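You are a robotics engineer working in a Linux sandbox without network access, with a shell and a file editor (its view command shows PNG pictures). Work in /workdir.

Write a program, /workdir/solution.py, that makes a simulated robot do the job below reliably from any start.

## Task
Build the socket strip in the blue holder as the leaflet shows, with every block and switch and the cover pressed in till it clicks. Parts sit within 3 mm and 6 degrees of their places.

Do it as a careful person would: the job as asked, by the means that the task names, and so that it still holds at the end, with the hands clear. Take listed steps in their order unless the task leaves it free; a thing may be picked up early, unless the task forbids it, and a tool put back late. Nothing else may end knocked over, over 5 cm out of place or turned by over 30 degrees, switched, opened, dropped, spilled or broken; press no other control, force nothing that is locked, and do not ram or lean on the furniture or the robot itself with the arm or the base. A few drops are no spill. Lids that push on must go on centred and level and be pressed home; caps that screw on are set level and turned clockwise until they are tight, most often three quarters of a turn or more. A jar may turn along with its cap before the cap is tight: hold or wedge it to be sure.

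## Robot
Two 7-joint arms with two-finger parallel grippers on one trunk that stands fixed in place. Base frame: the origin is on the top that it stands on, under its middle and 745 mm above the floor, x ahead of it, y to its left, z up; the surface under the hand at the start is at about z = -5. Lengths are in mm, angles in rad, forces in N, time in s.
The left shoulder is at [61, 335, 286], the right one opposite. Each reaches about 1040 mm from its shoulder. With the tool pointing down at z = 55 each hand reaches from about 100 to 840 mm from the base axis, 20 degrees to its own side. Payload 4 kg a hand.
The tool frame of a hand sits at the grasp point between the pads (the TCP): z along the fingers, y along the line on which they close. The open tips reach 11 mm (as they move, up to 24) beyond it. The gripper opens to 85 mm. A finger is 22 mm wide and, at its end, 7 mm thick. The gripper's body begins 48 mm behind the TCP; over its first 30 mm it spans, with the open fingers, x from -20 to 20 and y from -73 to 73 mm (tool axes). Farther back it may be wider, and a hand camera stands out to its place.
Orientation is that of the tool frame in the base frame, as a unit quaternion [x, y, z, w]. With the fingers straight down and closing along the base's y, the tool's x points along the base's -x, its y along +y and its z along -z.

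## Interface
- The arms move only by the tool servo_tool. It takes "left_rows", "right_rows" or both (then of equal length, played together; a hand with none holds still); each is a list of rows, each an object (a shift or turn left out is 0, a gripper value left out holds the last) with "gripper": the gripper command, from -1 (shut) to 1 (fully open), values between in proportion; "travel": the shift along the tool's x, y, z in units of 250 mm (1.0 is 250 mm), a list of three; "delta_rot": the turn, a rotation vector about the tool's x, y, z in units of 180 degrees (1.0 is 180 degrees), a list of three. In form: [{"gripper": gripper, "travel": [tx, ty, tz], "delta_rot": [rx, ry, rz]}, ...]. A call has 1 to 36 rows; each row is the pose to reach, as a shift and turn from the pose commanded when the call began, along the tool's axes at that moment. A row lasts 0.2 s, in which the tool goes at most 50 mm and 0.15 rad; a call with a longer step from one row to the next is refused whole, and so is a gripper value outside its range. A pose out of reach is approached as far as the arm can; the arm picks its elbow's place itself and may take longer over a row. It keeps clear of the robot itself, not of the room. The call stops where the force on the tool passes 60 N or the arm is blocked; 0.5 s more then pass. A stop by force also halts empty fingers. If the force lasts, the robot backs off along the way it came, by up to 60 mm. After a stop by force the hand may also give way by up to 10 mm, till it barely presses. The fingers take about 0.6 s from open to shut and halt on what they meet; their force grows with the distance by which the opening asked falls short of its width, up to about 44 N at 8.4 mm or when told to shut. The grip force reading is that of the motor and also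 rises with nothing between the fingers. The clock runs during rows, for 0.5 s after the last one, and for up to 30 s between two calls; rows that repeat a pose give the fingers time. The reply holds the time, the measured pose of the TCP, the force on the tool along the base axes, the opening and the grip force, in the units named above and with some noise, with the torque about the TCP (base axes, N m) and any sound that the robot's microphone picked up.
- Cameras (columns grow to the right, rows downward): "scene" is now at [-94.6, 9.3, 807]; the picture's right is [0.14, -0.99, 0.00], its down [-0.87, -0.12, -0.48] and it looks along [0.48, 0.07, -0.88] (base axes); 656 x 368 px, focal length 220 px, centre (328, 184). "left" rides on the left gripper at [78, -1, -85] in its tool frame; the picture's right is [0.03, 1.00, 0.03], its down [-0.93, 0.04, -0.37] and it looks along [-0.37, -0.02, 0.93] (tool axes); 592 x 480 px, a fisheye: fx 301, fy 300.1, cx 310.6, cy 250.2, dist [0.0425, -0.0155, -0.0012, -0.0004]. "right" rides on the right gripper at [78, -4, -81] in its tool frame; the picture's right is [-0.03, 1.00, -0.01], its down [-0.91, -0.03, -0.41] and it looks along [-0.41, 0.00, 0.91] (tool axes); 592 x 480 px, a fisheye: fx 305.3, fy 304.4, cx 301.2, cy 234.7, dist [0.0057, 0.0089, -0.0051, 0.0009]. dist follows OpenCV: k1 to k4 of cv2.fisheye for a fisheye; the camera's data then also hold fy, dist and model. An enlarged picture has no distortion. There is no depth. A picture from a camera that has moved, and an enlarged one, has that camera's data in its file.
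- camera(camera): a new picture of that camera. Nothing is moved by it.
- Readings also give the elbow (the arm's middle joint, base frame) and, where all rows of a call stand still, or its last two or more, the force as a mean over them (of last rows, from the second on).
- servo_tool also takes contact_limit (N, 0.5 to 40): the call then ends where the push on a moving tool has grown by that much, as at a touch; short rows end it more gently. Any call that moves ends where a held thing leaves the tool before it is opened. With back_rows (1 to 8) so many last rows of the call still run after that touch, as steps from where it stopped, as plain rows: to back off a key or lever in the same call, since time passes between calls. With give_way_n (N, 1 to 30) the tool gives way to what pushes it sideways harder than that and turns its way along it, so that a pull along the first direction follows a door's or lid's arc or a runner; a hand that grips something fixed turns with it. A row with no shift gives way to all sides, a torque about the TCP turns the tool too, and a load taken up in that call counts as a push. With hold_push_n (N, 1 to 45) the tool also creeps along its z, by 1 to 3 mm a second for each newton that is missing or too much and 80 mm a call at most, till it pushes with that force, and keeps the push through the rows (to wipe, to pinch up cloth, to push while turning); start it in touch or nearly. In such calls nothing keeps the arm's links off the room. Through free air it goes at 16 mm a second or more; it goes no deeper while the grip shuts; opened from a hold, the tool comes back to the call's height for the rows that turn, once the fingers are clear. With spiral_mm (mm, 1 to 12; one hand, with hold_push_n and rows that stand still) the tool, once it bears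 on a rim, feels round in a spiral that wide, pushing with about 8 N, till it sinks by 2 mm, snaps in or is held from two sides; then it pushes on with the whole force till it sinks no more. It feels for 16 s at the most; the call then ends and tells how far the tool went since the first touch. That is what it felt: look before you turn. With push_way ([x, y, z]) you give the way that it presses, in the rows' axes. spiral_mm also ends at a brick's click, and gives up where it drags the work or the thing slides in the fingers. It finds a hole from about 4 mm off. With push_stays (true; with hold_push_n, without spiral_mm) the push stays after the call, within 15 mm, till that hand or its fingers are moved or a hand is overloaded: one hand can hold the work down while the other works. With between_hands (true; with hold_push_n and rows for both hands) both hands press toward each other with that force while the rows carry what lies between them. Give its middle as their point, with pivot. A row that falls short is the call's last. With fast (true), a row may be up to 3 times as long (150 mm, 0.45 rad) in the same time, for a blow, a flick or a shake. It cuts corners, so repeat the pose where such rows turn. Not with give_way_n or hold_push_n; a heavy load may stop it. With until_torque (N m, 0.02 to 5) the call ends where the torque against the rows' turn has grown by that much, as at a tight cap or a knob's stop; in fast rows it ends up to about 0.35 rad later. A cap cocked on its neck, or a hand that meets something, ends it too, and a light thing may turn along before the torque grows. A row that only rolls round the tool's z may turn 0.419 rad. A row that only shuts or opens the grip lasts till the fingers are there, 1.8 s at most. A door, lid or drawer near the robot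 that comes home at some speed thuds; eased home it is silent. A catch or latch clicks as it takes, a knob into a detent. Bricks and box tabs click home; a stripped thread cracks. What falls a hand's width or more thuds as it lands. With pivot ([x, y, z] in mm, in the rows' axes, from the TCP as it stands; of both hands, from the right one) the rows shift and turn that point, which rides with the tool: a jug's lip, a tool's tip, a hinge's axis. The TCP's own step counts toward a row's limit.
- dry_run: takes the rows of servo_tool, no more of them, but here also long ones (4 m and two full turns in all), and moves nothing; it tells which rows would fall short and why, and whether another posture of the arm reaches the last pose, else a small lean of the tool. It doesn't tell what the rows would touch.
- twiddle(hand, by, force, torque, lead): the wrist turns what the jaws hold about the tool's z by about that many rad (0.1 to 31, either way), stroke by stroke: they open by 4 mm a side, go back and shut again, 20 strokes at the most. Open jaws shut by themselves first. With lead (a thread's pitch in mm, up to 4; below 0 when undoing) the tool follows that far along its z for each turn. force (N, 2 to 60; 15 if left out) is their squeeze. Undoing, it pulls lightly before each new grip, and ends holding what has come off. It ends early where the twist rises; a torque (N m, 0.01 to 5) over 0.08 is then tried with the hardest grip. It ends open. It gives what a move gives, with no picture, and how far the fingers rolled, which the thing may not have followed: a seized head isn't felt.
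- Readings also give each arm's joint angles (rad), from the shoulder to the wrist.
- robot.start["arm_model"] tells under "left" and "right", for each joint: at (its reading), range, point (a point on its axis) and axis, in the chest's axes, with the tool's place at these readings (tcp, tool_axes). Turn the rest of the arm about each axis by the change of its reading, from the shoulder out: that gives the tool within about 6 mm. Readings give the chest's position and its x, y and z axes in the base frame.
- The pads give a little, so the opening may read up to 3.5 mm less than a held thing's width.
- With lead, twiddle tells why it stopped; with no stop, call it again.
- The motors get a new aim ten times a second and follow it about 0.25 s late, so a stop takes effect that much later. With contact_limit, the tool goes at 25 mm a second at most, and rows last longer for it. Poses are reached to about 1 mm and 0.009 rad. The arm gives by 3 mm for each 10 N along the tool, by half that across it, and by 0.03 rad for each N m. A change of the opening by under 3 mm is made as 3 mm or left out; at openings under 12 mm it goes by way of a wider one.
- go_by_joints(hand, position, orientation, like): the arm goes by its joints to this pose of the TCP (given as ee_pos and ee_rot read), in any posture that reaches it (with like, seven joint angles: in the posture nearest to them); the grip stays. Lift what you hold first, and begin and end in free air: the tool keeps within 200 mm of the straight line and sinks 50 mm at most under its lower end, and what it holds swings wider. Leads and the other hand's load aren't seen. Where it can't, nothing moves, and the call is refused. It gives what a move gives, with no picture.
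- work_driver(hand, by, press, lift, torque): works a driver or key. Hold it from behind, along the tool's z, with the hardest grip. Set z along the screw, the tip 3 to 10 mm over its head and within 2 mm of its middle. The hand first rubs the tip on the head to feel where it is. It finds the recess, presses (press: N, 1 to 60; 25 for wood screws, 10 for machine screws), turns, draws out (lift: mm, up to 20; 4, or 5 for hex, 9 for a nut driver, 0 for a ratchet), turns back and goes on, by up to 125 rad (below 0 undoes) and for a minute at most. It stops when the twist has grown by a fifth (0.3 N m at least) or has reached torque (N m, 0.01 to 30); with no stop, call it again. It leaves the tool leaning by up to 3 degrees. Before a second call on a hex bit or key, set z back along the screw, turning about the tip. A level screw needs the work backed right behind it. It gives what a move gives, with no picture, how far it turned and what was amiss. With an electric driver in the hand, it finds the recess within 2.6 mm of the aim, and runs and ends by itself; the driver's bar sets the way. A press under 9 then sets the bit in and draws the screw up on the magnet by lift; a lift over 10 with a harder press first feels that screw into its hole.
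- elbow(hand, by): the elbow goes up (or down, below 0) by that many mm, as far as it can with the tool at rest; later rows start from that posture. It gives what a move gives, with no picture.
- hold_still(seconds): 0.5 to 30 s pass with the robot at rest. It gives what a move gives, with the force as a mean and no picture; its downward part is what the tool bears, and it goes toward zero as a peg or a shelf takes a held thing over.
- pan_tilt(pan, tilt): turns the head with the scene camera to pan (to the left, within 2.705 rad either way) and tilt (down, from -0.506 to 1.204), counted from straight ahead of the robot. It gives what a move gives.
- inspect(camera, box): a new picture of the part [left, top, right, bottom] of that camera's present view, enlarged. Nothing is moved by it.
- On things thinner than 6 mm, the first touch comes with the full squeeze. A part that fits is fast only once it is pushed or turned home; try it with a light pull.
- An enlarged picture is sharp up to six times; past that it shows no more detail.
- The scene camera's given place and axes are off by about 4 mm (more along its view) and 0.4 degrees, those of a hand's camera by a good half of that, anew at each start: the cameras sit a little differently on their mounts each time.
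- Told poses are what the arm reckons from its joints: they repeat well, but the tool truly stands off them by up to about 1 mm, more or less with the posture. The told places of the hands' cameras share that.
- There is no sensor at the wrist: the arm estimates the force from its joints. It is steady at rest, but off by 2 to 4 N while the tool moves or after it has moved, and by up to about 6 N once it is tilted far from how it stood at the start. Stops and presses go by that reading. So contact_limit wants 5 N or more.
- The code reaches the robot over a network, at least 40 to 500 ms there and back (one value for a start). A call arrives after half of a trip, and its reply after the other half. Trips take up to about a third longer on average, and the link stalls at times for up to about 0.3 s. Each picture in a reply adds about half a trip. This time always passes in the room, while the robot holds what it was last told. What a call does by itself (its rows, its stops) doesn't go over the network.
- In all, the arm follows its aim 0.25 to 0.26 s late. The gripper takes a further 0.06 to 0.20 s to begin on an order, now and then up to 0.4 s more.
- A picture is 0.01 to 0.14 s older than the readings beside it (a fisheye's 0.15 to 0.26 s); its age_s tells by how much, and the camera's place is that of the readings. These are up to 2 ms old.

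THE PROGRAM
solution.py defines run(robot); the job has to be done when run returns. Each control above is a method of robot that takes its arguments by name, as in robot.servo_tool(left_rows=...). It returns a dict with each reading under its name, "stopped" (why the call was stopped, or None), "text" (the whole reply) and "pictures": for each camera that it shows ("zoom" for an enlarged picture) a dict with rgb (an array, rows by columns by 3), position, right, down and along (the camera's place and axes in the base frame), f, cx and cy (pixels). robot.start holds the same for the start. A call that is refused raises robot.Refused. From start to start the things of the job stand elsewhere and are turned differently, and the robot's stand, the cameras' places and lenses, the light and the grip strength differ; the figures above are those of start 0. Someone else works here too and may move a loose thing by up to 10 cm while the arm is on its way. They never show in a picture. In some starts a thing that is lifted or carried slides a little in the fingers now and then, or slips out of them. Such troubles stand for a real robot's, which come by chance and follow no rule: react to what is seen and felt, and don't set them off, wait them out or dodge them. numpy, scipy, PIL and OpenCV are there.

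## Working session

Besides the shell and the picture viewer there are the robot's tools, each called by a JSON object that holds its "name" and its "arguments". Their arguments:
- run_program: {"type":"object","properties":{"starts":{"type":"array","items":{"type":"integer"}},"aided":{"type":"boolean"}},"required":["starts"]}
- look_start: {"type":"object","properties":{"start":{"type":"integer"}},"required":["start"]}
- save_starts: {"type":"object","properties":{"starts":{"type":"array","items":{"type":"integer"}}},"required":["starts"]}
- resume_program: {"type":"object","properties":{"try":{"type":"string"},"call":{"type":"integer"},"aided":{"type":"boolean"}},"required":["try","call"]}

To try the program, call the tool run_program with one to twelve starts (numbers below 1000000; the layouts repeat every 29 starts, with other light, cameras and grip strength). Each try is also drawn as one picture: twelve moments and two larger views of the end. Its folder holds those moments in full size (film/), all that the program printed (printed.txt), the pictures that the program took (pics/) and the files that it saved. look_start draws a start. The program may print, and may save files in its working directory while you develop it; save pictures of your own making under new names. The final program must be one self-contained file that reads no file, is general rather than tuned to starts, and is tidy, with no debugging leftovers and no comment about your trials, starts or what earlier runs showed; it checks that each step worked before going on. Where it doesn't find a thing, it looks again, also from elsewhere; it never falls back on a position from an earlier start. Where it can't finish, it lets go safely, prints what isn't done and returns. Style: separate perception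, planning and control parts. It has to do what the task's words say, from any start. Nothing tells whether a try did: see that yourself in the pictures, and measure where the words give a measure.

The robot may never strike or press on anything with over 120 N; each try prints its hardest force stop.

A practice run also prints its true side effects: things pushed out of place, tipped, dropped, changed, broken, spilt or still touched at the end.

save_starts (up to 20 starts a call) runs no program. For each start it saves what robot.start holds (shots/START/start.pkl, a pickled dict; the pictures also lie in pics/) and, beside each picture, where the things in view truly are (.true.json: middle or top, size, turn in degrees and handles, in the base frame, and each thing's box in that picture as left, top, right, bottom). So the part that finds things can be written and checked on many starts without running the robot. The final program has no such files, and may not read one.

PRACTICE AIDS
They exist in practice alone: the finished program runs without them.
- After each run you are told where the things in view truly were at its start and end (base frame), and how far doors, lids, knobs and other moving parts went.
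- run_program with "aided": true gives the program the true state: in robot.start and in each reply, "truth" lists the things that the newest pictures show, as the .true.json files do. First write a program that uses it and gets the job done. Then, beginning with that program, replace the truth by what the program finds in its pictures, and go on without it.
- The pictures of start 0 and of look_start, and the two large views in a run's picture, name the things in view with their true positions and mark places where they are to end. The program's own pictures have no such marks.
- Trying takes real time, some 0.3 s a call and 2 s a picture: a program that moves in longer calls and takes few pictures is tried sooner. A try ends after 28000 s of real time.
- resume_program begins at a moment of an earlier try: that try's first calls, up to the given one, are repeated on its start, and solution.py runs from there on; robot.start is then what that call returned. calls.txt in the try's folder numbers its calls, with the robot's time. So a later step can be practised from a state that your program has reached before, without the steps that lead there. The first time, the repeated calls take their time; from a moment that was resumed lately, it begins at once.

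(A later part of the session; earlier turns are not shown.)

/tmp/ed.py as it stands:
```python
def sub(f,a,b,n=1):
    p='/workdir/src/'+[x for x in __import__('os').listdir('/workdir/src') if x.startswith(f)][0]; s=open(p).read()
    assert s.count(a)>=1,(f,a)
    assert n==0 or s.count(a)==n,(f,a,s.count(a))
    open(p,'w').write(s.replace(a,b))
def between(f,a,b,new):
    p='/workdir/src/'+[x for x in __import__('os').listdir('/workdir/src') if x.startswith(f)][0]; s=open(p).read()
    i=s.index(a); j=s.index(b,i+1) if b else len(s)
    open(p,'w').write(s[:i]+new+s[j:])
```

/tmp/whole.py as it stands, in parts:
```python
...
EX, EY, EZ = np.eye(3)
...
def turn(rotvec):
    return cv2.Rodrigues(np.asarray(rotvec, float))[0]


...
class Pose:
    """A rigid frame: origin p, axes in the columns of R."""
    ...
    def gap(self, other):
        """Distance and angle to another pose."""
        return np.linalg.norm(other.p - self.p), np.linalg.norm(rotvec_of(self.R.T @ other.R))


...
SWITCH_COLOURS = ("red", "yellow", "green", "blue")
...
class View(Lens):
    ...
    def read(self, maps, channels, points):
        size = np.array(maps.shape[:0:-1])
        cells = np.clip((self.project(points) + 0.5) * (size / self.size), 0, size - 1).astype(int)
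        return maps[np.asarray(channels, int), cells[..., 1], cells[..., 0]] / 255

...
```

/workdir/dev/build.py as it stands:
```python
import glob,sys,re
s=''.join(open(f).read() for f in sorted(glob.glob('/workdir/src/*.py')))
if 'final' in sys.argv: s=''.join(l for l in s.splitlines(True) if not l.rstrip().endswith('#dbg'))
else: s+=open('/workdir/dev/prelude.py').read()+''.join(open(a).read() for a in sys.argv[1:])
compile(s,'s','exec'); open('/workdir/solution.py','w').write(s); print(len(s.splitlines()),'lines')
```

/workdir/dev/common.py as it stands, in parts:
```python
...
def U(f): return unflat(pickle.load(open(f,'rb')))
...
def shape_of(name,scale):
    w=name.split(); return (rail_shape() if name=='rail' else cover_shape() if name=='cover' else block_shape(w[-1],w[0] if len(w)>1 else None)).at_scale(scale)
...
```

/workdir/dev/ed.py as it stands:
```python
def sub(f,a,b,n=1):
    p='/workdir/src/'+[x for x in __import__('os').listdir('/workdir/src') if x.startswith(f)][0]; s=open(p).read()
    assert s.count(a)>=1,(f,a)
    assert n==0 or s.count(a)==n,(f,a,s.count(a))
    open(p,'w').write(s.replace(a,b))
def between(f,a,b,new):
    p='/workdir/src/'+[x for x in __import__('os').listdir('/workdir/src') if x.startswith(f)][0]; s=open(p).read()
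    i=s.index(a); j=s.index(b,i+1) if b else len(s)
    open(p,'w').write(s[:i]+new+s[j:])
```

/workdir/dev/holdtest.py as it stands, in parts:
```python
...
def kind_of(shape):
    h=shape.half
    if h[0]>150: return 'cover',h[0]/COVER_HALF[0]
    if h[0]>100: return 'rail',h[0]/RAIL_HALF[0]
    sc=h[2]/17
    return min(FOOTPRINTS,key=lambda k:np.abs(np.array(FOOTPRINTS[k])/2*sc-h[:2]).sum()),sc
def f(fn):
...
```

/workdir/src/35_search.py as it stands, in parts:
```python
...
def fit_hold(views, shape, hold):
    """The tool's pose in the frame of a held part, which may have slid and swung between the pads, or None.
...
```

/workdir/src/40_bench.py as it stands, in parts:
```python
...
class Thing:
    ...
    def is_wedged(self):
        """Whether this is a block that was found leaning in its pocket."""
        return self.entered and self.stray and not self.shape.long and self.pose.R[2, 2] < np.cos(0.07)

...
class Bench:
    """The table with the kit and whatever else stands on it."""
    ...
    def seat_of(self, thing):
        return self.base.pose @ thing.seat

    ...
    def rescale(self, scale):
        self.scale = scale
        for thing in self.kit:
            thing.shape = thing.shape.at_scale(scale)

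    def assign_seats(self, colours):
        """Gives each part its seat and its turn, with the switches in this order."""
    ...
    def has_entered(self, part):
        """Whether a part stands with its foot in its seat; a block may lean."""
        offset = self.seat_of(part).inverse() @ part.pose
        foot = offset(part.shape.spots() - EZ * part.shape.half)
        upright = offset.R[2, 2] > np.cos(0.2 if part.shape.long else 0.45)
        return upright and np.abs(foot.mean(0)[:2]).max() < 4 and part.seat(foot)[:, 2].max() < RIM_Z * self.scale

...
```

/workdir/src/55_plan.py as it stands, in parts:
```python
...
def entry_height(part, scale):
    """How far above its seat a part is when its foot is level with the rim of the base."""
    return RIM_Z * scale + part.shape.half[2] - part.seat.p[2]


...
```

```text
truly, at the start (base frame, mm): brass contact rail middle [340.0, 177.0, 7.0], turned -94.0 degrees; brass contact rail middle [374.0, 175.0, 7.0], turned -94.0 degrees; mains connector middle [171.0, -45.0, 4.0], turned -57.0 degrees; fuse carrier middle [403.0, -27.0, -1.0], turned 93.0 degrees; overload breaker middle [174.0, -355.0, 2.0], turned 21.0 degrees; pilot lamp middle [401.0, -103.0, -1.0], turned -87.0 degrees; red rocker switch middle [378.0, -228.0, 0.0], turned 92.0 degrees; outlet block middle [343.0, 382.0, 10.0], turned 100.0 degrees; yellow rocker switch middle [354.0, -316.0, 0.0], turned -50.0 degrees; outlet block middle [229.0, -114.0, 10.0], turned -150.0 degrees; green rocker switch middle [552.0, -265.0, 0.0], turned -15.0 degrees; outlet block middle [429.0, -203.0, 10.0], turned 163.0 degrees; blue rocker switch middle [512.0, -340.0, 0.0], turned -23.0 degrees; outlet block middle [67.0, -122.0, 10.0], turned 22.0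 degrees; charger block middle [225.0, -270.0, 3.0], turned 89.0 degrees; socket strip cover middle [460.0, 230.0, 9.0], turned -93.0 degrees
truly, at the end (base frame, mm): brass contact rail middle [247.0, 183.0, 84.0], turned -94.0 degrees; brass contact rail middle [374.0, 175.0, 7.0], turned -94.0 degrees; mains connector middle [171.0, -45.0, 4.0], turned -57.0 degrees; fuse carrier middle [403.0, -27.0, -1.0], turned 93.0 degrees; overload breaker middle [174.0, -355.0, 2.0], turned 21.0 degrees; pilot lamp middle [401.0, -103.0, -1.0], turned -87.0 degrees; red rocker switch middle [378.0, -228.0, 0.0], turned 92.0 degrees; outlet block middle [343.0, 382.0, 10.0], turned 100.0 degrees; yellow rocker switch middle [354.0, -316.0, 0.0], turned -50.0 degrees; outlet block middle [229.0, -114.0, 10.0], turned -150.0 degrees; green rocker switch middle [552.0, -265.0, 0.0], turned -15.0 degrees; outlet block middle [429.0, -203.0, 10.0], turned 163.0 degrees; blue rocker switch middle [512.0, -340.0, 0.0], turned -23.0 degrees; outlet block middle [67.0, -122.0, 10.0], turned 22.0 degrees; charger block middle [225.0, -270.0, 3.0], turned 89.0 degrees; socket strip cover middle [460.0, 230.0, 9.0], turned -93.0 degrees
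Traceback (most recent call last):
  File "solution.py", line 2421, in run
    builder.build()
    ~~~~~~~~~~~~~^^
  File "solution.py", line 2050, in build
    self.persist(partial(self.advance, part), lambda: part.seated)
    ~~~~~~~~~~~~^^^^^^^^^^^^^^^^^^^^^^^^^^^^^^^^^^^^^^^^^^^^^^^^^^
  File "solution.py", line 2057, in persist
    step()
    ~~~~^^
  File "solution.py", line 2080, in advance
    self.carry(part)
    ~~~~~~~~~~^^^^^^
  File "solution.py", line 2270, in carry
    self.deliver(arm, part, take, leave)
    ~~~~~~~~~~~~^^^^^^^^^^^^^^^^^^^^^^^^
  File "solution.py", line 2300, in deliver
    place(arm, part, leave, self.check_hold(arm, part, grasp))
                            ~~~~~~~~~~~~~~~^^^^^^^^^^^^^^^^^^
  File "solution.py", line 2245, in check_hold
    hold = arm.holds(grasp.width) and fit_hold(arm.look(pose(part.shape.spots()), 34), part.shape, grasp.hold)
                                      ~~~~~~~~^^^^^^^^^^^^^^^^^^^^^^^^^^^^^^^^^^^^^^^^^^^^^^^^^^^^^^^^^^^^^^^^
  File "solution.py", line 1090, in fit_hold
    log('hold', [(round(float(s), 2), (h.inverse().p - hold.inverse().p).round(1).tolist(), round(float(np.degrees(rotvec_of(h.R.T @ hold.R)[1])), 1)) for s, h in [fits[0], max(fits[1:], key=lambda f: f[0])]])  #dbg
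                                                                                                                                                                             ~~~^^^^^^^^^^^^^^^^^^^^^^^^^^^^^^
ValueError: max() iterable argument is empty

start 186: the program crashed; ended at 226 s after 82 calls; force stops 0; side effects: ps rail1 is still touched; picture: runs/071_start186/film.png
truly, at the start (base frame, mm): brass contact rail middle [331.0, 282.0, 7.0], turned -88.0 degrees; brass contact rail middle [364.0, 284.0, 7.0], turned -88.0 degrees; mains connector middle [333.0, 453.0, 4.0], turned -176.0 degrees; fuse carrier middle [316.0, -37.0, -1.0], turned 83.0 degrees; overload breaker middle [130.0, 69.0, 2.0], turned -57.0 degrees; pilot lamp middle [488.0, -168.0, -1.0], turned 6.0 degrees; red rocker switch middle [214.0, -164.0, 1.0], turned 177.0 degrees; outlet block middle [481.0, -21.0, 10.0], turned -121.0 degrees; yellow rocker switch middle [292.0, -110.0, 1.0], turned -158.0 degrees; outlet block middle [63.0, 136.0, 10.0], turned 5.0 degrees; green rocker switch middle [307.0, 26.0, 1.0], turned 44.0 degrees; outlet block middle [489.0, -97.0, 10.0], turned 2.0 degrees; blue rocker switch middle [438.0, 61.0, 1.0], turned 11.0 degrees; outlet block middle [224.0, -11.0, 10.0], turned 167.0 degrees; charger block middle [125.0, -134.0, 3.0], turned 74.0 degrees; socket strip cover middle [465.0, 280.0, 9.0], turned -84.0 degrees
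truly, at the end (base frame, mm): brass contact rail middle [331.0, 282.0, 7.0], turned -88.0 degrees; brass contact rail middle [239.0, 278.0, 86.0], turned -88.0 degrees; mains connector middle [333.0, 453.0, 4.0], turned -176.0 degrees; fuse carrier middle [316.0, -37.0, -1.0], turned 83.0 degrees; overload breaker middle [130.0, 69.0, 2.0], turned -57.0 degrees; pilot lamp middle [488.0, -168.0, -1.0], turned 6.0 degrees; red rocker switch middle [214.0, -164.0, 1.0], turned 177.0 degrees; outlet block middle [481.0, -21.0, 10.0], turned -121.0 degrees; yellow rocker switch middle [292.0, -110.0, 1.0], turned -158.0 degrees; outlet block middle [63.0, 136.0, 10.0], turned 5.0 degrees; green rocker switch middle [307.0, 26.0, 1.0], turned 44.0 degrees; outlet block middle [489.0, -97.0, 10.0], turned 2.0 degrees; blue rocker switch middle [438.0, 61.0, 1.0], turned 11.0 degrees; outlet block middle [224.0, -11.0, 10.0], turned 167.0 degrees; charger block middle [125.0, -134.0, 3.0], turned 74.0 degrees; socket strip cover middle [465.0, 280.0, 9.0], turned -84.0 degrees
Traceback (most recent call last):
  File "solution.py", line 2421, in run
    builder.build()
    ~~~~~~~~~~~~~^^
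  File "solution.py", line 2050, in build
    self.persist(partial(self.advance, part), lambda: part.seated)
    ~~~~~~~~~~~~^^^^^^^^^^^^^^^^^^^^^^^^^^^^^^^^^^^^^^^^^^^^^^^^^^
  File "solution.py", line 2057, in persist
    step()
    ~~~~^^
  File "solution.py", line 2080, in advance
    self.carry(part)
    ~~~~~~~~~~^^^^^^
  File "solution.py", line 2270, in carry
    self.deliver(arm, part, take, leave)
    ~~~~~~~~~~~~^^^^^^^^^^^^^^^^^^^^^^^^
  File "solution.py", line 2300, in deliver
    place(arm, part, leave, self.check_hold(arm, part, grasp))
                            ~~~~~~~~~~~~~~~^^^^^^^^^^^^^^^^^^
  File "solution.py", line 2245, in check_hold
    hold = arm.holds(grasp.width) and fit_hold(arm.look(pose(part.shape.spots()), 34), part.shape, grasp.hold)
                                      ~~~~~~~~^^^^^^^^^^^^^^^^^^^^^^^^^^^^^^^^^^^^^^^^^^^^^^^^^^^^^^^^^^^^^^^^
  File "solution.py", line 1090, in fit_hold
    log('hold', [(round(float(s), 2), (h.inverse().p - hold.inverse().p).round(1).tolist(), round(float(np.degrees(rotvec_of(h.R.T @ hold.R)[1])), 1)) for s, h in [fits[0], max(fits[1:], key=lambda f: f[0])]])  #dbg
                                                                                                                                                                             ~~~^^^^^^^^^^^^^^^^^^^^^^^^^^^^^^
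ValueError: max() iterable argument is empty

start 187: the program crashed; ended at 206 s after 83 calls; force stops 0; side effects: ps rail1 is still touched; picture: runs/071_start187/film.png
truly, at the start (base frame, mm): brass contact rail middle [316.0, 246.0, 6.0], turned -96.0 degrees; brass contact rail middle [351.0, 242.0, 6.0], turned -96.0 degrees; mains connector middle [236.0, -38.0, 3.0], turned 150.0 degrees; fuse carrier middle [236.0, -96.0, -2.0], turned 19.0 degrees; overload breaker middle [378.0, 448.0, 1.0], turned -100.0 degrees; pilot lamp middle [482.0, 228.0, -2.0], turned 89.0 degrees; red rocker switch middle [376.0, -55.0, -1.0], turned 15.0 degrees; outlet block middle [327.0, 69.0, 9.0], turned -101.0 degrees; yellow rocker switch middle [453.0, 15.0, -1.0], turned 84.0 degrees; outlet block middle [88.0, 38.0, 9.0], turned 176.0 degrees; green rocker switch middle [463.0, -73.0, -1.0], turned -44.0 degrees; outlet block middle [123.0, 109.0, 9.0], turned 36.0 degrees; blue rocker switch middle [40.0, -117.0, -1.0], turned -114.0 degrees; outlet block middle [447.0, -217.0, 9.0], turned 144.0 degrees; charger block middle [155.0, -18.0, 2.0], turned 169.0 degrees; socket strip cover middle [412.0, 236.0, 8.0], turned -96.0 degrees
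truly, at the end (base frame, mm): brass contact rail middle [316.0, 246.0, 6.0], turned -96.0 degrees; brass contact rail middle [224.0, 256.0, 84.0], turned -95.0 degrees; mains connector middle [236.0, -38.0, 3.0], turned 150.0 degrees; fuse carrier middle [236.0, -96.0, -2.0], turned 19.0 degrees; overload breaker middle [378.0, 448.0, 1.0], turned -100.0 degrees; pilot lamp middle [482.0, 228.0, -2.0], turned 89.0 degrees; red rocker switch middle [376.0, -55.0, -1.0], turned 15.0 degrees; outlet block middle [327.0, 69.0, 9.0], turned -101.0 degrees; yellow rocker switch middle [453.0, 15.0, -1.0], turned 84.0 degrees; outlet block middle [88.0, 38.0, 9.0], turned 176.0 degrees; green rocker switch middle [463.0, -73.0, -1.0], turned -44.0 degrees; outlet block middle [123.0, 109.0, 9.0], turned 36.0 degrees; blue rocker switch middle [40.0, -117.0, -1.0], turned -114.0 degrees; outlet block middle [447.0, -217.0, 9.0], turned 144.0 degrees; charger block middle [155.0, -18.0, 2.0], turned 169.0 degrees; socket strip cover middle [412.0, 236.0, 8.0], turned -96.0 degrees
Traceback (most recent call last):
  File "solution.py", line 2421, in run
    builder.build()
    ~~~~~~~~~~~~~^^
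  File "solution.py", line 2050, in build
    self.persist(partial(self.advance, part), lambda: part.seated)
    ~~~~~~~~~~~~^^^^^^^^^^^^^^^^^^^^^^^^^^^^^^^^^^^^^^^^^^^^^^^^^^
  File "solution.py", line 2057, in persist
    step()
    ~~~~^^
  File "solution.py", line 2080, in advance
    self.carry(part)
    ~~~~~~~~~~^^^^^^
  File "solution.py", line 2270, in carry
    self.deliver(arm, part, take, leave)
    ~~~~~~~~~~~~^^^^^^^^^^^^^^^^^^^^^^^^
  File "solution.py", line 2300, in deliver
    place(arm, part, leave, self.check_hold(arm, part, grasp))
                            ~~~~~~~~~~~~~~~^^^^^^^^^^^^^^^^^^
  File "solution.py", line 2245, in check_hold
    hold = arm.holds(grasp.width) and fit_hold(arm.look(pose(part.shape.spots()), 34), part.shape, grasp.hold)
                                      ~~~~~~~~^^^^^^^^^^^^^^^^^^^^^^^^^^^^^^^^^^^^^^^^^^^^^^^^^^^^^^^^^^^^^^^^
  File "solution.py", line 1090, in fit_hold
    log('hold', [(round(float(s), 2), (h.inverse().p - hold.inverse().p).round(1).tolist(), round(float(np.degrees(rotvec_of(h.R.T @ hold.R)[1])), 1)) for s, h in [fits[0], max(fits[1:], key=lambda f: f[0])]])  #dbg
                                                                                                                                                                             ~~~^^^^^^^^^^^^^^^^^^^^^^^^^^^^^^
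ValueError: max() iterable argument is empty

start 188: the program crashed; ended at 182 s after 79 calls; force stops 0; side effects: ps rail1 is still touched; picture: runs/071_start188/film.png
truly, at the start (base frame, mm): brass contact rail middle [301.0, 225.0, 8.0], turned -91.0 degrees; brass contact rail middle [333.0, 224.0, 8.0], turned -91.0 degrees; mains connector middle [598.0, -175.0, 5.0], turned 179.0 degrees; fuse carrier middle [89.0, -18.0, 0.0], turned -42.0 degrees; overload breaker middle [379.0, -205.0, 3.0], turned -23.0 degrees; pilot lamp middle [168.0, -108.0, 0.0], turned -54.0 degrees; red rocker switch middle [168.0, -256.0, 1.0], turned -96.0 degrees; outlet block middle [361.0, 446.0, 11.0], turned -43.0 degrees; yellow rocker switch middle [258.0, -73.0, 1.0], turned 40.0 degrees; outlet block middle [94.0, -112.0, 11.0], turned 99.0 degrees; green rocker switch middle [192.0, 3.0, 1.0], turned 150.0 degrees; outlet block middle [291.0, -155.0, 11.0], turned 149.0 degrees; blue rocker switch middle [515.0, -203.0, 1.0], turned 53.0 degrees; outlet block middle [95.0, 50.0, 11.0], turned -30.0 degrees; charger block middle [367.0, -270.0, 4.0], turned 69.0 degrees; socket strip cover middle [406.0, 191.0, 10.0], turned -99.0 degrees
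truly, at the end (base frame, mm): brass contact rail middle [301.0, 225.0, 8.0], turned -91.0 degrees; brass contact rail middle [209.0, 227.0, 85.0], turned -91.0 degrees; mains connector middle [598.0, -175.0, 5.0], turned 179.0 degrees; fuse carrier middle [89.0, -18.0, 0.0], turned -42.0 degrees; overload breaker middle [379.0, -205.0, 3.0], turned -23.0 degrees; pilot lamp middle [168.0, -108.0, 0.0], turned -54.0 degrees; red rocker switch middle [168.0, -256.0, 1.0], turned -96.0 degrees; outlet block middle [361.0, 446.0, 11.0], turned -43.0 degrees; yellow rocker switch middle [258.0, -73.0, 1.0], turned 40.0 degrees; outlet block middle [94.0, -112.0, 11.0], turned 99.0 degrees; green rocker switch middle [192.0, 3.0, 1.0], turned 150.0 degrees; outlet block middle [291.0, -155.0, 11.0], turned 149.0 degrees; blue rocker switch middle [515.0, -203.0, 1.0], turned 53.0 degrees; outlet block middle [95.0, 50.0, 11.0], turned -30.0 degrees; charger block middle [367.0, -270.0, 4.0], turned 69.0 degrees; socket strip cover middle [406.0, 191.0, 10.0], turned -99.0 degrees
Traceback (most recent call last):
  File "solution.py", line 2421, in run
    builder.build()
    ~~~~~~~~~~~~~^^
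  File "solution.py", line 2050, in build
    self.persist(partial(self.advance, part), lambda: part.seated)
    ~~~~~~~~~~~~^^^^^^^^^^^^^^^^^^^^^^^^^^^^^^^^^^^^^^^^^^^^^^^^^^
  File "solution.py", line 2057, in persist
    step()
    ~~~~^^
  File "solution.py", line 2080, in advance
    self.carry(part)
    ~~~~~~~~~~^^^^^^
  File "solution.py", line 2270, in carry
    self.deliver(arm, part, take, leave)
    ~~~~~~~~~~~~^^^^^^^^^^^^^^^^^^^^^^^^
  File "solution.py", line 2300, in deliver
    place(arm, part, leave, self.check_hold(arm, part, grasp))
                            ~~~~~~~~~~~~~~~^^^^^^^^^^^^^^^^^^
  File "solution.py", line 2245, in check_hold
    hold = arm.holds(grasp.width) and fit_hold(arm.look(pose(part.shape.spots()), 34), part.shape, grasp.hold)
                                      ~~~~~~~~^^^^^^^^^^^^^^^^^^^^^^^^^^^^^^^^^^^^^^^^^^^^^^^^^^^^^^^^^^^^^^^^
  File "solution.py", line 1090, in fit_hold
    log('hold', [(round(float(s), 2), (h.inverse().p - hold.inverse().p).round(1).tolist(), round(float(np.degrees(rotvec_of(h.R.T @ hold.R)[1])), 1)) for s, h in [fits[0], max(fits[1:], key=lambda f: f[0])]])  #dbg
                                                                                                                                                                             ~~~^^^^^^^^^^^^^^^^^^^^^^^^^^^^^^
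ValueError: max() iterable argument is empty

start 189: the program crashed; ended at 190 s after 83 calls; force stops 0; side effects: ps rail1 is still touched; picture: runs/071_start189/film.png
truly, at the start (base frame, mm): brass contact rail middle [303.0, 218.0, 13.0], turned -89.0 degrees; brass contact rail middle [335.0, 219.0, 13.0], turned -89.0 degrees; mains connector middle [320.0, 428.0, 10.0], turned -6.0 degrees; fuse carrier middle [224.0, -225.0, 5.0], turned 121.0 degrees; overload breaker middle [483.0, -296.0, 8.0], turned 54.0 degrees; pilot lamp middle [314.0, -114.0, 5.0], turned -146.0 degrees; red rocker switch middle [77.0, -89.0, 7.0], turned 118.0 degrees; outlet block middle [112.0, 103.0, 15.0], turned -43.0 degrees; yellow rocker switch middle [115.0, -7.0, 7.0], turned 163.0 degrees; outlet block middle [414.0, 0.0, 15.0], turned 123.0 degrees; green rocker switch middle [352.0, 40.0, 7.0], turned 90.0 degrees; outlet block middle [394.0, -229.0, 15.0], turned 15.0 degrees; blue rocker switch middle [143.0, -329.0, 7.0], turned -66.0 degrees; outlet block middle [263.0, -147.0, 15.0], turned -4.0 degrees; charger block middle [285.0, -246.0, 9.0], turned -102.0 degrees; socket strip cover middle [405.0, 232.0, 15.0], turned 98.0 degrees
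truly, at the end (base frame, mm): brass contact rail middle [303.0, 218.0, 13.0], turned -89.0 degrees; brass contact rail middle [211.0, 216.0, 90.0], turned -89.0 degrees; mains connector middle [320.0, 428.0, 10.0], turned -6.0 degrees; fuse carrier middle [224.0, -225.0, 5.0], turned 121.0 degrees; overload breaker middle [483.0, -296.0, 8.0], turned 54.0 degrees; pilot lamp middle [314.0, -114.0, 5.0], turned -146.0 degrees; red rocker switch middle [77.0, -89.0, 7.0], turned 118.0 degrees; outlet block middle [112.0, 103.0, 15.0], turned -43.0 degrees; yellow rocker switch middle [115.0, -7.0, 7.0], turned 163.0 degrees; outlet block middle [414.0, 0.0, 15.0], turned 123.0 degrees; green rocker switch middle [352.0, 40.0, 7.0], turned 90.0 degrees; outlet block middle [394.0, -229.0, 15.0], turned 15.0 degrees; blue rocker switch middle [143.0, -329.0, 7.0], turned -66.0 degrees; outlet block middle [263.0, -147.0, 15.0], turned -4.0 degrees; charger block middle [285.0, -246.0, 9.0], turned -102.0 degrees; socket strip cover middle [405.0, 232.0, 15.0], turned 98.0 degrees
Traceback (most recent call last):
  File "solution.py", line 2421, in run
    builder.build()
    ~~~~~~~~~~~~~^^
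  File "solution.py", line 2050, in build
    self.persist(partial(self.advance, part), lambda: part.seated)
    ~~~~~~~~~~~~^^^^^^^^^^^^^^^^^^^^^^^^^^^^^^^^^^^^^^^^^^^^^^^^^^
  File "solution.py", line 2057, in persist
    step()
    ~~~~^^
  File "solution.py", line 2080, in advance
    self.carry(part)
    ~~~~~~~~~~^^^^^^
  File "solution.py", line 2270, in carry
    self.deliver(arm, part, take, leave)
    ~~~~~~~~~~~~^^^^^^^^^^^^^^^^^^^^^^^^
  File "solution.py", line 2300, in deliver
    place(arm, part, leave, self.check_hold(arm, part, grasp))
                            ~~~~~~~~~~~~~~~^^^^^^^^^^^^^^^^^^
  File "solution.py", line 2245, in check_hold
    hold = arm.holds(grasp.width) and fit_hold(arm.look(pose(part.shape.spots()), 34), part.shape, grasp.hold)
                                      ~~~~~~~~^^^^^^^^^^^^^^^^^^^^^^^^^^^^^^^^^^^^^^^^^^^^^^^^^^^^^^^^^^^^^^^^
  File "solution.py", line 1090, in fit_hold
    log('hold', [(round(float(s), 2), (h.inverse().p - hold.inverse().p).round(1).tolist(), round(float(np.degrees(rotvec_of(h.R.T @ hold.R)[1])), 1)) for s, h in [fits[0], max(fits[1:], key=lambda f: f[0])]])  #dbg
                                                                                                                                                                             ~~~^^^^^^^^^^^^^^^^^^^^^^^^^^^^^^
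ValueError: max() iterable argument is empty

start 190: the program crashed; ended at 178 s after 82 calls; force stops 0; side effects: ps rail0 is still touched; picture: runs/071_start190/film.png
truly, at the start (base frame, mm): brass contact rail middle [300.0, 255.0, 6.0], turned -96.0 degrees; brass contact rail middle [334.0, 252.0, 6.0], turned -96.0 degrees; mains connector middle [390.0, -124.0, 3.0], turned 52.0 degrees; fuse carrier middle [233.0, -10.0, -2.0], turned -134.0 degrees; overload breaker middle [29.0, -176.0, 1.0], turned 106.0 degrees; pilot lamp middle [122.0, -128.0, -2.0], turned -53.0 degrees; red rocker switch middle [210.0, -91.0, -1.0], turned 9.0 degrees; outlet block middle [337.0, 468.0, 9.0], turned -130.0 degrees; yellow rocker switch middle [425.0, 28.0, -1.0], turned 2.0 degrees; outlet block middle [387.0, -345.0, 9.0], turned 132.0 degrees; green rocker switch middle [137.0, 1.0, -1.0], turned -174.0 degrees; outlet block middle [338.0, 17.0, 9.0], turned -46.0 degrees; blue rocker switch middle [50.0, -86.0, -1.0], turned -133.0 degrees; outlet block middle [344.0, -188.0, 9.0], turned 58.0 degrees; charger block middle [177.0, -238.0, 2.0], turned -91.0 degrees; socket strip cover middle [442.0, 243.0, 8.0], turned -102.0 degrees
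truly, at the end (base frame, mm): brass contact rail middle [206.0, 265.0, 83.0], turned -96.0 degrees; brass contact rail middle [334.0, 252.0, 6.0], turned -96.0 degrees; mains connector middle [390.0, -124.0, 3.0], turned 52.0 degrees; fuse carrier middle [233.0, -10.0, -2.0], turned -134.0 degrees; overload breaker middle [29.0, -176.0, 1.0], turned 106.0 degrees; pilot lamp middle [122.0, -128.0, -2.0], turned -53.0 degrees; red rocker switch middle [210.0, -91.0, -1.0], turned 9.0 degrees; outlet block middle [337.0, 468.0, 9.0], turned -130.0 degrees; yellow rocker switch middle [425.0, 28.0, -1.0], turned 2.0 degrees; outlet block middle [387.0, -345.0, 9.0], turned 132.0 degrees; green rocker switch middle [137.0, 1.0, -1.0], turned -174.0 degrees; outlet block middle [338.0, 17.0, 9.0], turned -46.0 degrees; blue rocker switch middle [50.0, -86.0, -1.0], turned -133.0 degrees; outlet block middle [344.0, -188.0, 9.0], turned 58.0 degrees; charger block middle [177.0, -238.0, 2.0], turned -91.0 degrees; socket strip cover middle [442.0, 243.0, 8.0], turned -102.0 degrees
Traceback (most recent call last):
  File "solution.py", line 2421, in run
    builder.build()
    ~~~~~~~~~~~~~^^
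  File "solution.py", line 2050, in build
    self.persist(partial(self.advance, part), lambda: part.seated)
    ~~~~~~~~~~~~^^^^^^^^^^^^^^^^^^^^^^^^^^^^^^^^^^^^^^^^^^^^^^^^^^
  File "solution.py", line 2057, in persist
    step()
    ~~~~^^
  File "solution.py", line 2080, in advance
    self.carry(part)
    ~~~~~~~~~~^^^^^^
  File "solution.py", line 2270, in carry
    self.deliver(arm, part, take, leave)
    ~~~~~~~~~~~~^^^^^^^^^^^^^^^^^^^^^^^^
  File "solution.py", line 2300, in deliver
    place(arm, part, leave, self.check_hold(arm, part, grasp))
                            ~~~~~~~~~~~~~~~^^^^^^^^^^^^^^^^^^
  File "solution.py", line 2245, in check_hold
    hold = arm.holds(grasp.width) and fit_hold(arm.look(pose(part.shape.spots()), 34), part.shape, grasp.hold)
                                      ~~~~~~~~^^^^^^^^^^^^^^^^^^^^^^^^^^^^^^^^^^^^^^^^^^^^^^^^^^^^^^^^^^^^^^^^
  File "solution.py", line 1090, in fit_hold
    log('hold', [(round(float(s), 2), (h.inverse().p - hold.inverse().p).round(1).tolist(), round(float(np.degrees(rotvec_of(h.R.T @ hold.R)[1])), 1)) for s, h in [fits[0], max(fits[1:], key=lambda f: f[0])]])  #dbg
                                                                                                                                                                             ~~~^^^^^^^^^^^^^^^^^^^^^^^^^^^^^^
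ValueError: max() iterable argument is empty
```

```bash
cd /workdir && python - <<'E'
exec(open('/workdir/dev/ed.py').read())
sub('35','max(fits[1:], key','max(fits[1:] or fits, key')
E
cat > dev/smoke.py <<'E'
# runs the hold fit and the entry test on every kind of part
exec(open('/workdir/dev/holdtest.py').read().split('def f(fn)')[0])
seen={}
for fn in sorted(glob.glob('/workdir/runs/062_start152/k*hold.pkl')+glob.glob('/workdir/runs/071*/k*hold.pkl')):
    d=U(fn); V=d['views']
    for v in V: v.depths=v.depths.astype(np.float32)
    shape,h=d['extra']; k,sc=kind_of(shape); r=fit_hold(V,shape_of('red switch' if k=='switch' else k,sc),h)
    seen.setdefault(k,[]).append(round(float(r.gap(h)[0]),1) if r else None)
print(seen)
b=Bench(); b.rescale(1.03); b.base.pose=Pose((250,200,15),turn(EZ*1.5)); b.assign_seats(SWITCH_COLOURS)
for p in (b.order[0],b.order[2],b.order[5],b.order[-1]):
    out=[]
    for up,pitch,dx in ((0,0,0),(entry_height(p,b.scale)-2,0,0),(entry_height(p,b.scale)+1,0,0),(6,0.06,0),(6,0.3,5),(3,0,8)):
        p.pose=b.seat_of(p)@Pose((dx,0,up),turn(EY*pitch)); p.stray=True; p.entered=b.has_entered(p); out.append((int(p.entered),int(p.is_wedged())))
    print(p,out)
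E
python dev/smoke.py && python dev/build.py
```

```text
{'rail': [0.1, 0.1, 0.1, 0.1, 0.1, 0.1, 0.3, 0.1, 0.2, 0.1, 0.3, 0.1, 0.1, 0.2], 'mains': [0.6, 0.6], 'fuse': [0.5, 0.3, 0.1], 'breaker': [0.2, 0.8], 'lamp': [0.4, 0.3], 'outlet': [0.6, 0.9, 0.3, 1.3], 'switch': [0.4, 0.3, 0.3, 0.5, 0.8, 0.7, 0.2, 0.6, 0.5, 0.2], 'charger': [0.6, 1.1, 0.8], 'cover': [1.0]}
rail [(1, 0), (1, 0), (0, 0), (0, 0), (0, 0), (0, 0)]
mains [(1, 0), (1, 0), (0, 0), (1, 0), (1, 1), (0, 0)]
lamp [(1, 0), (1, 0), (0, 0), (1, 0), (1, 1), (0, 0)]
cover [(1, 0), (1, 0), (0, 0), (0, 0), (0, 0), (0, 0)]
2459 lines
```

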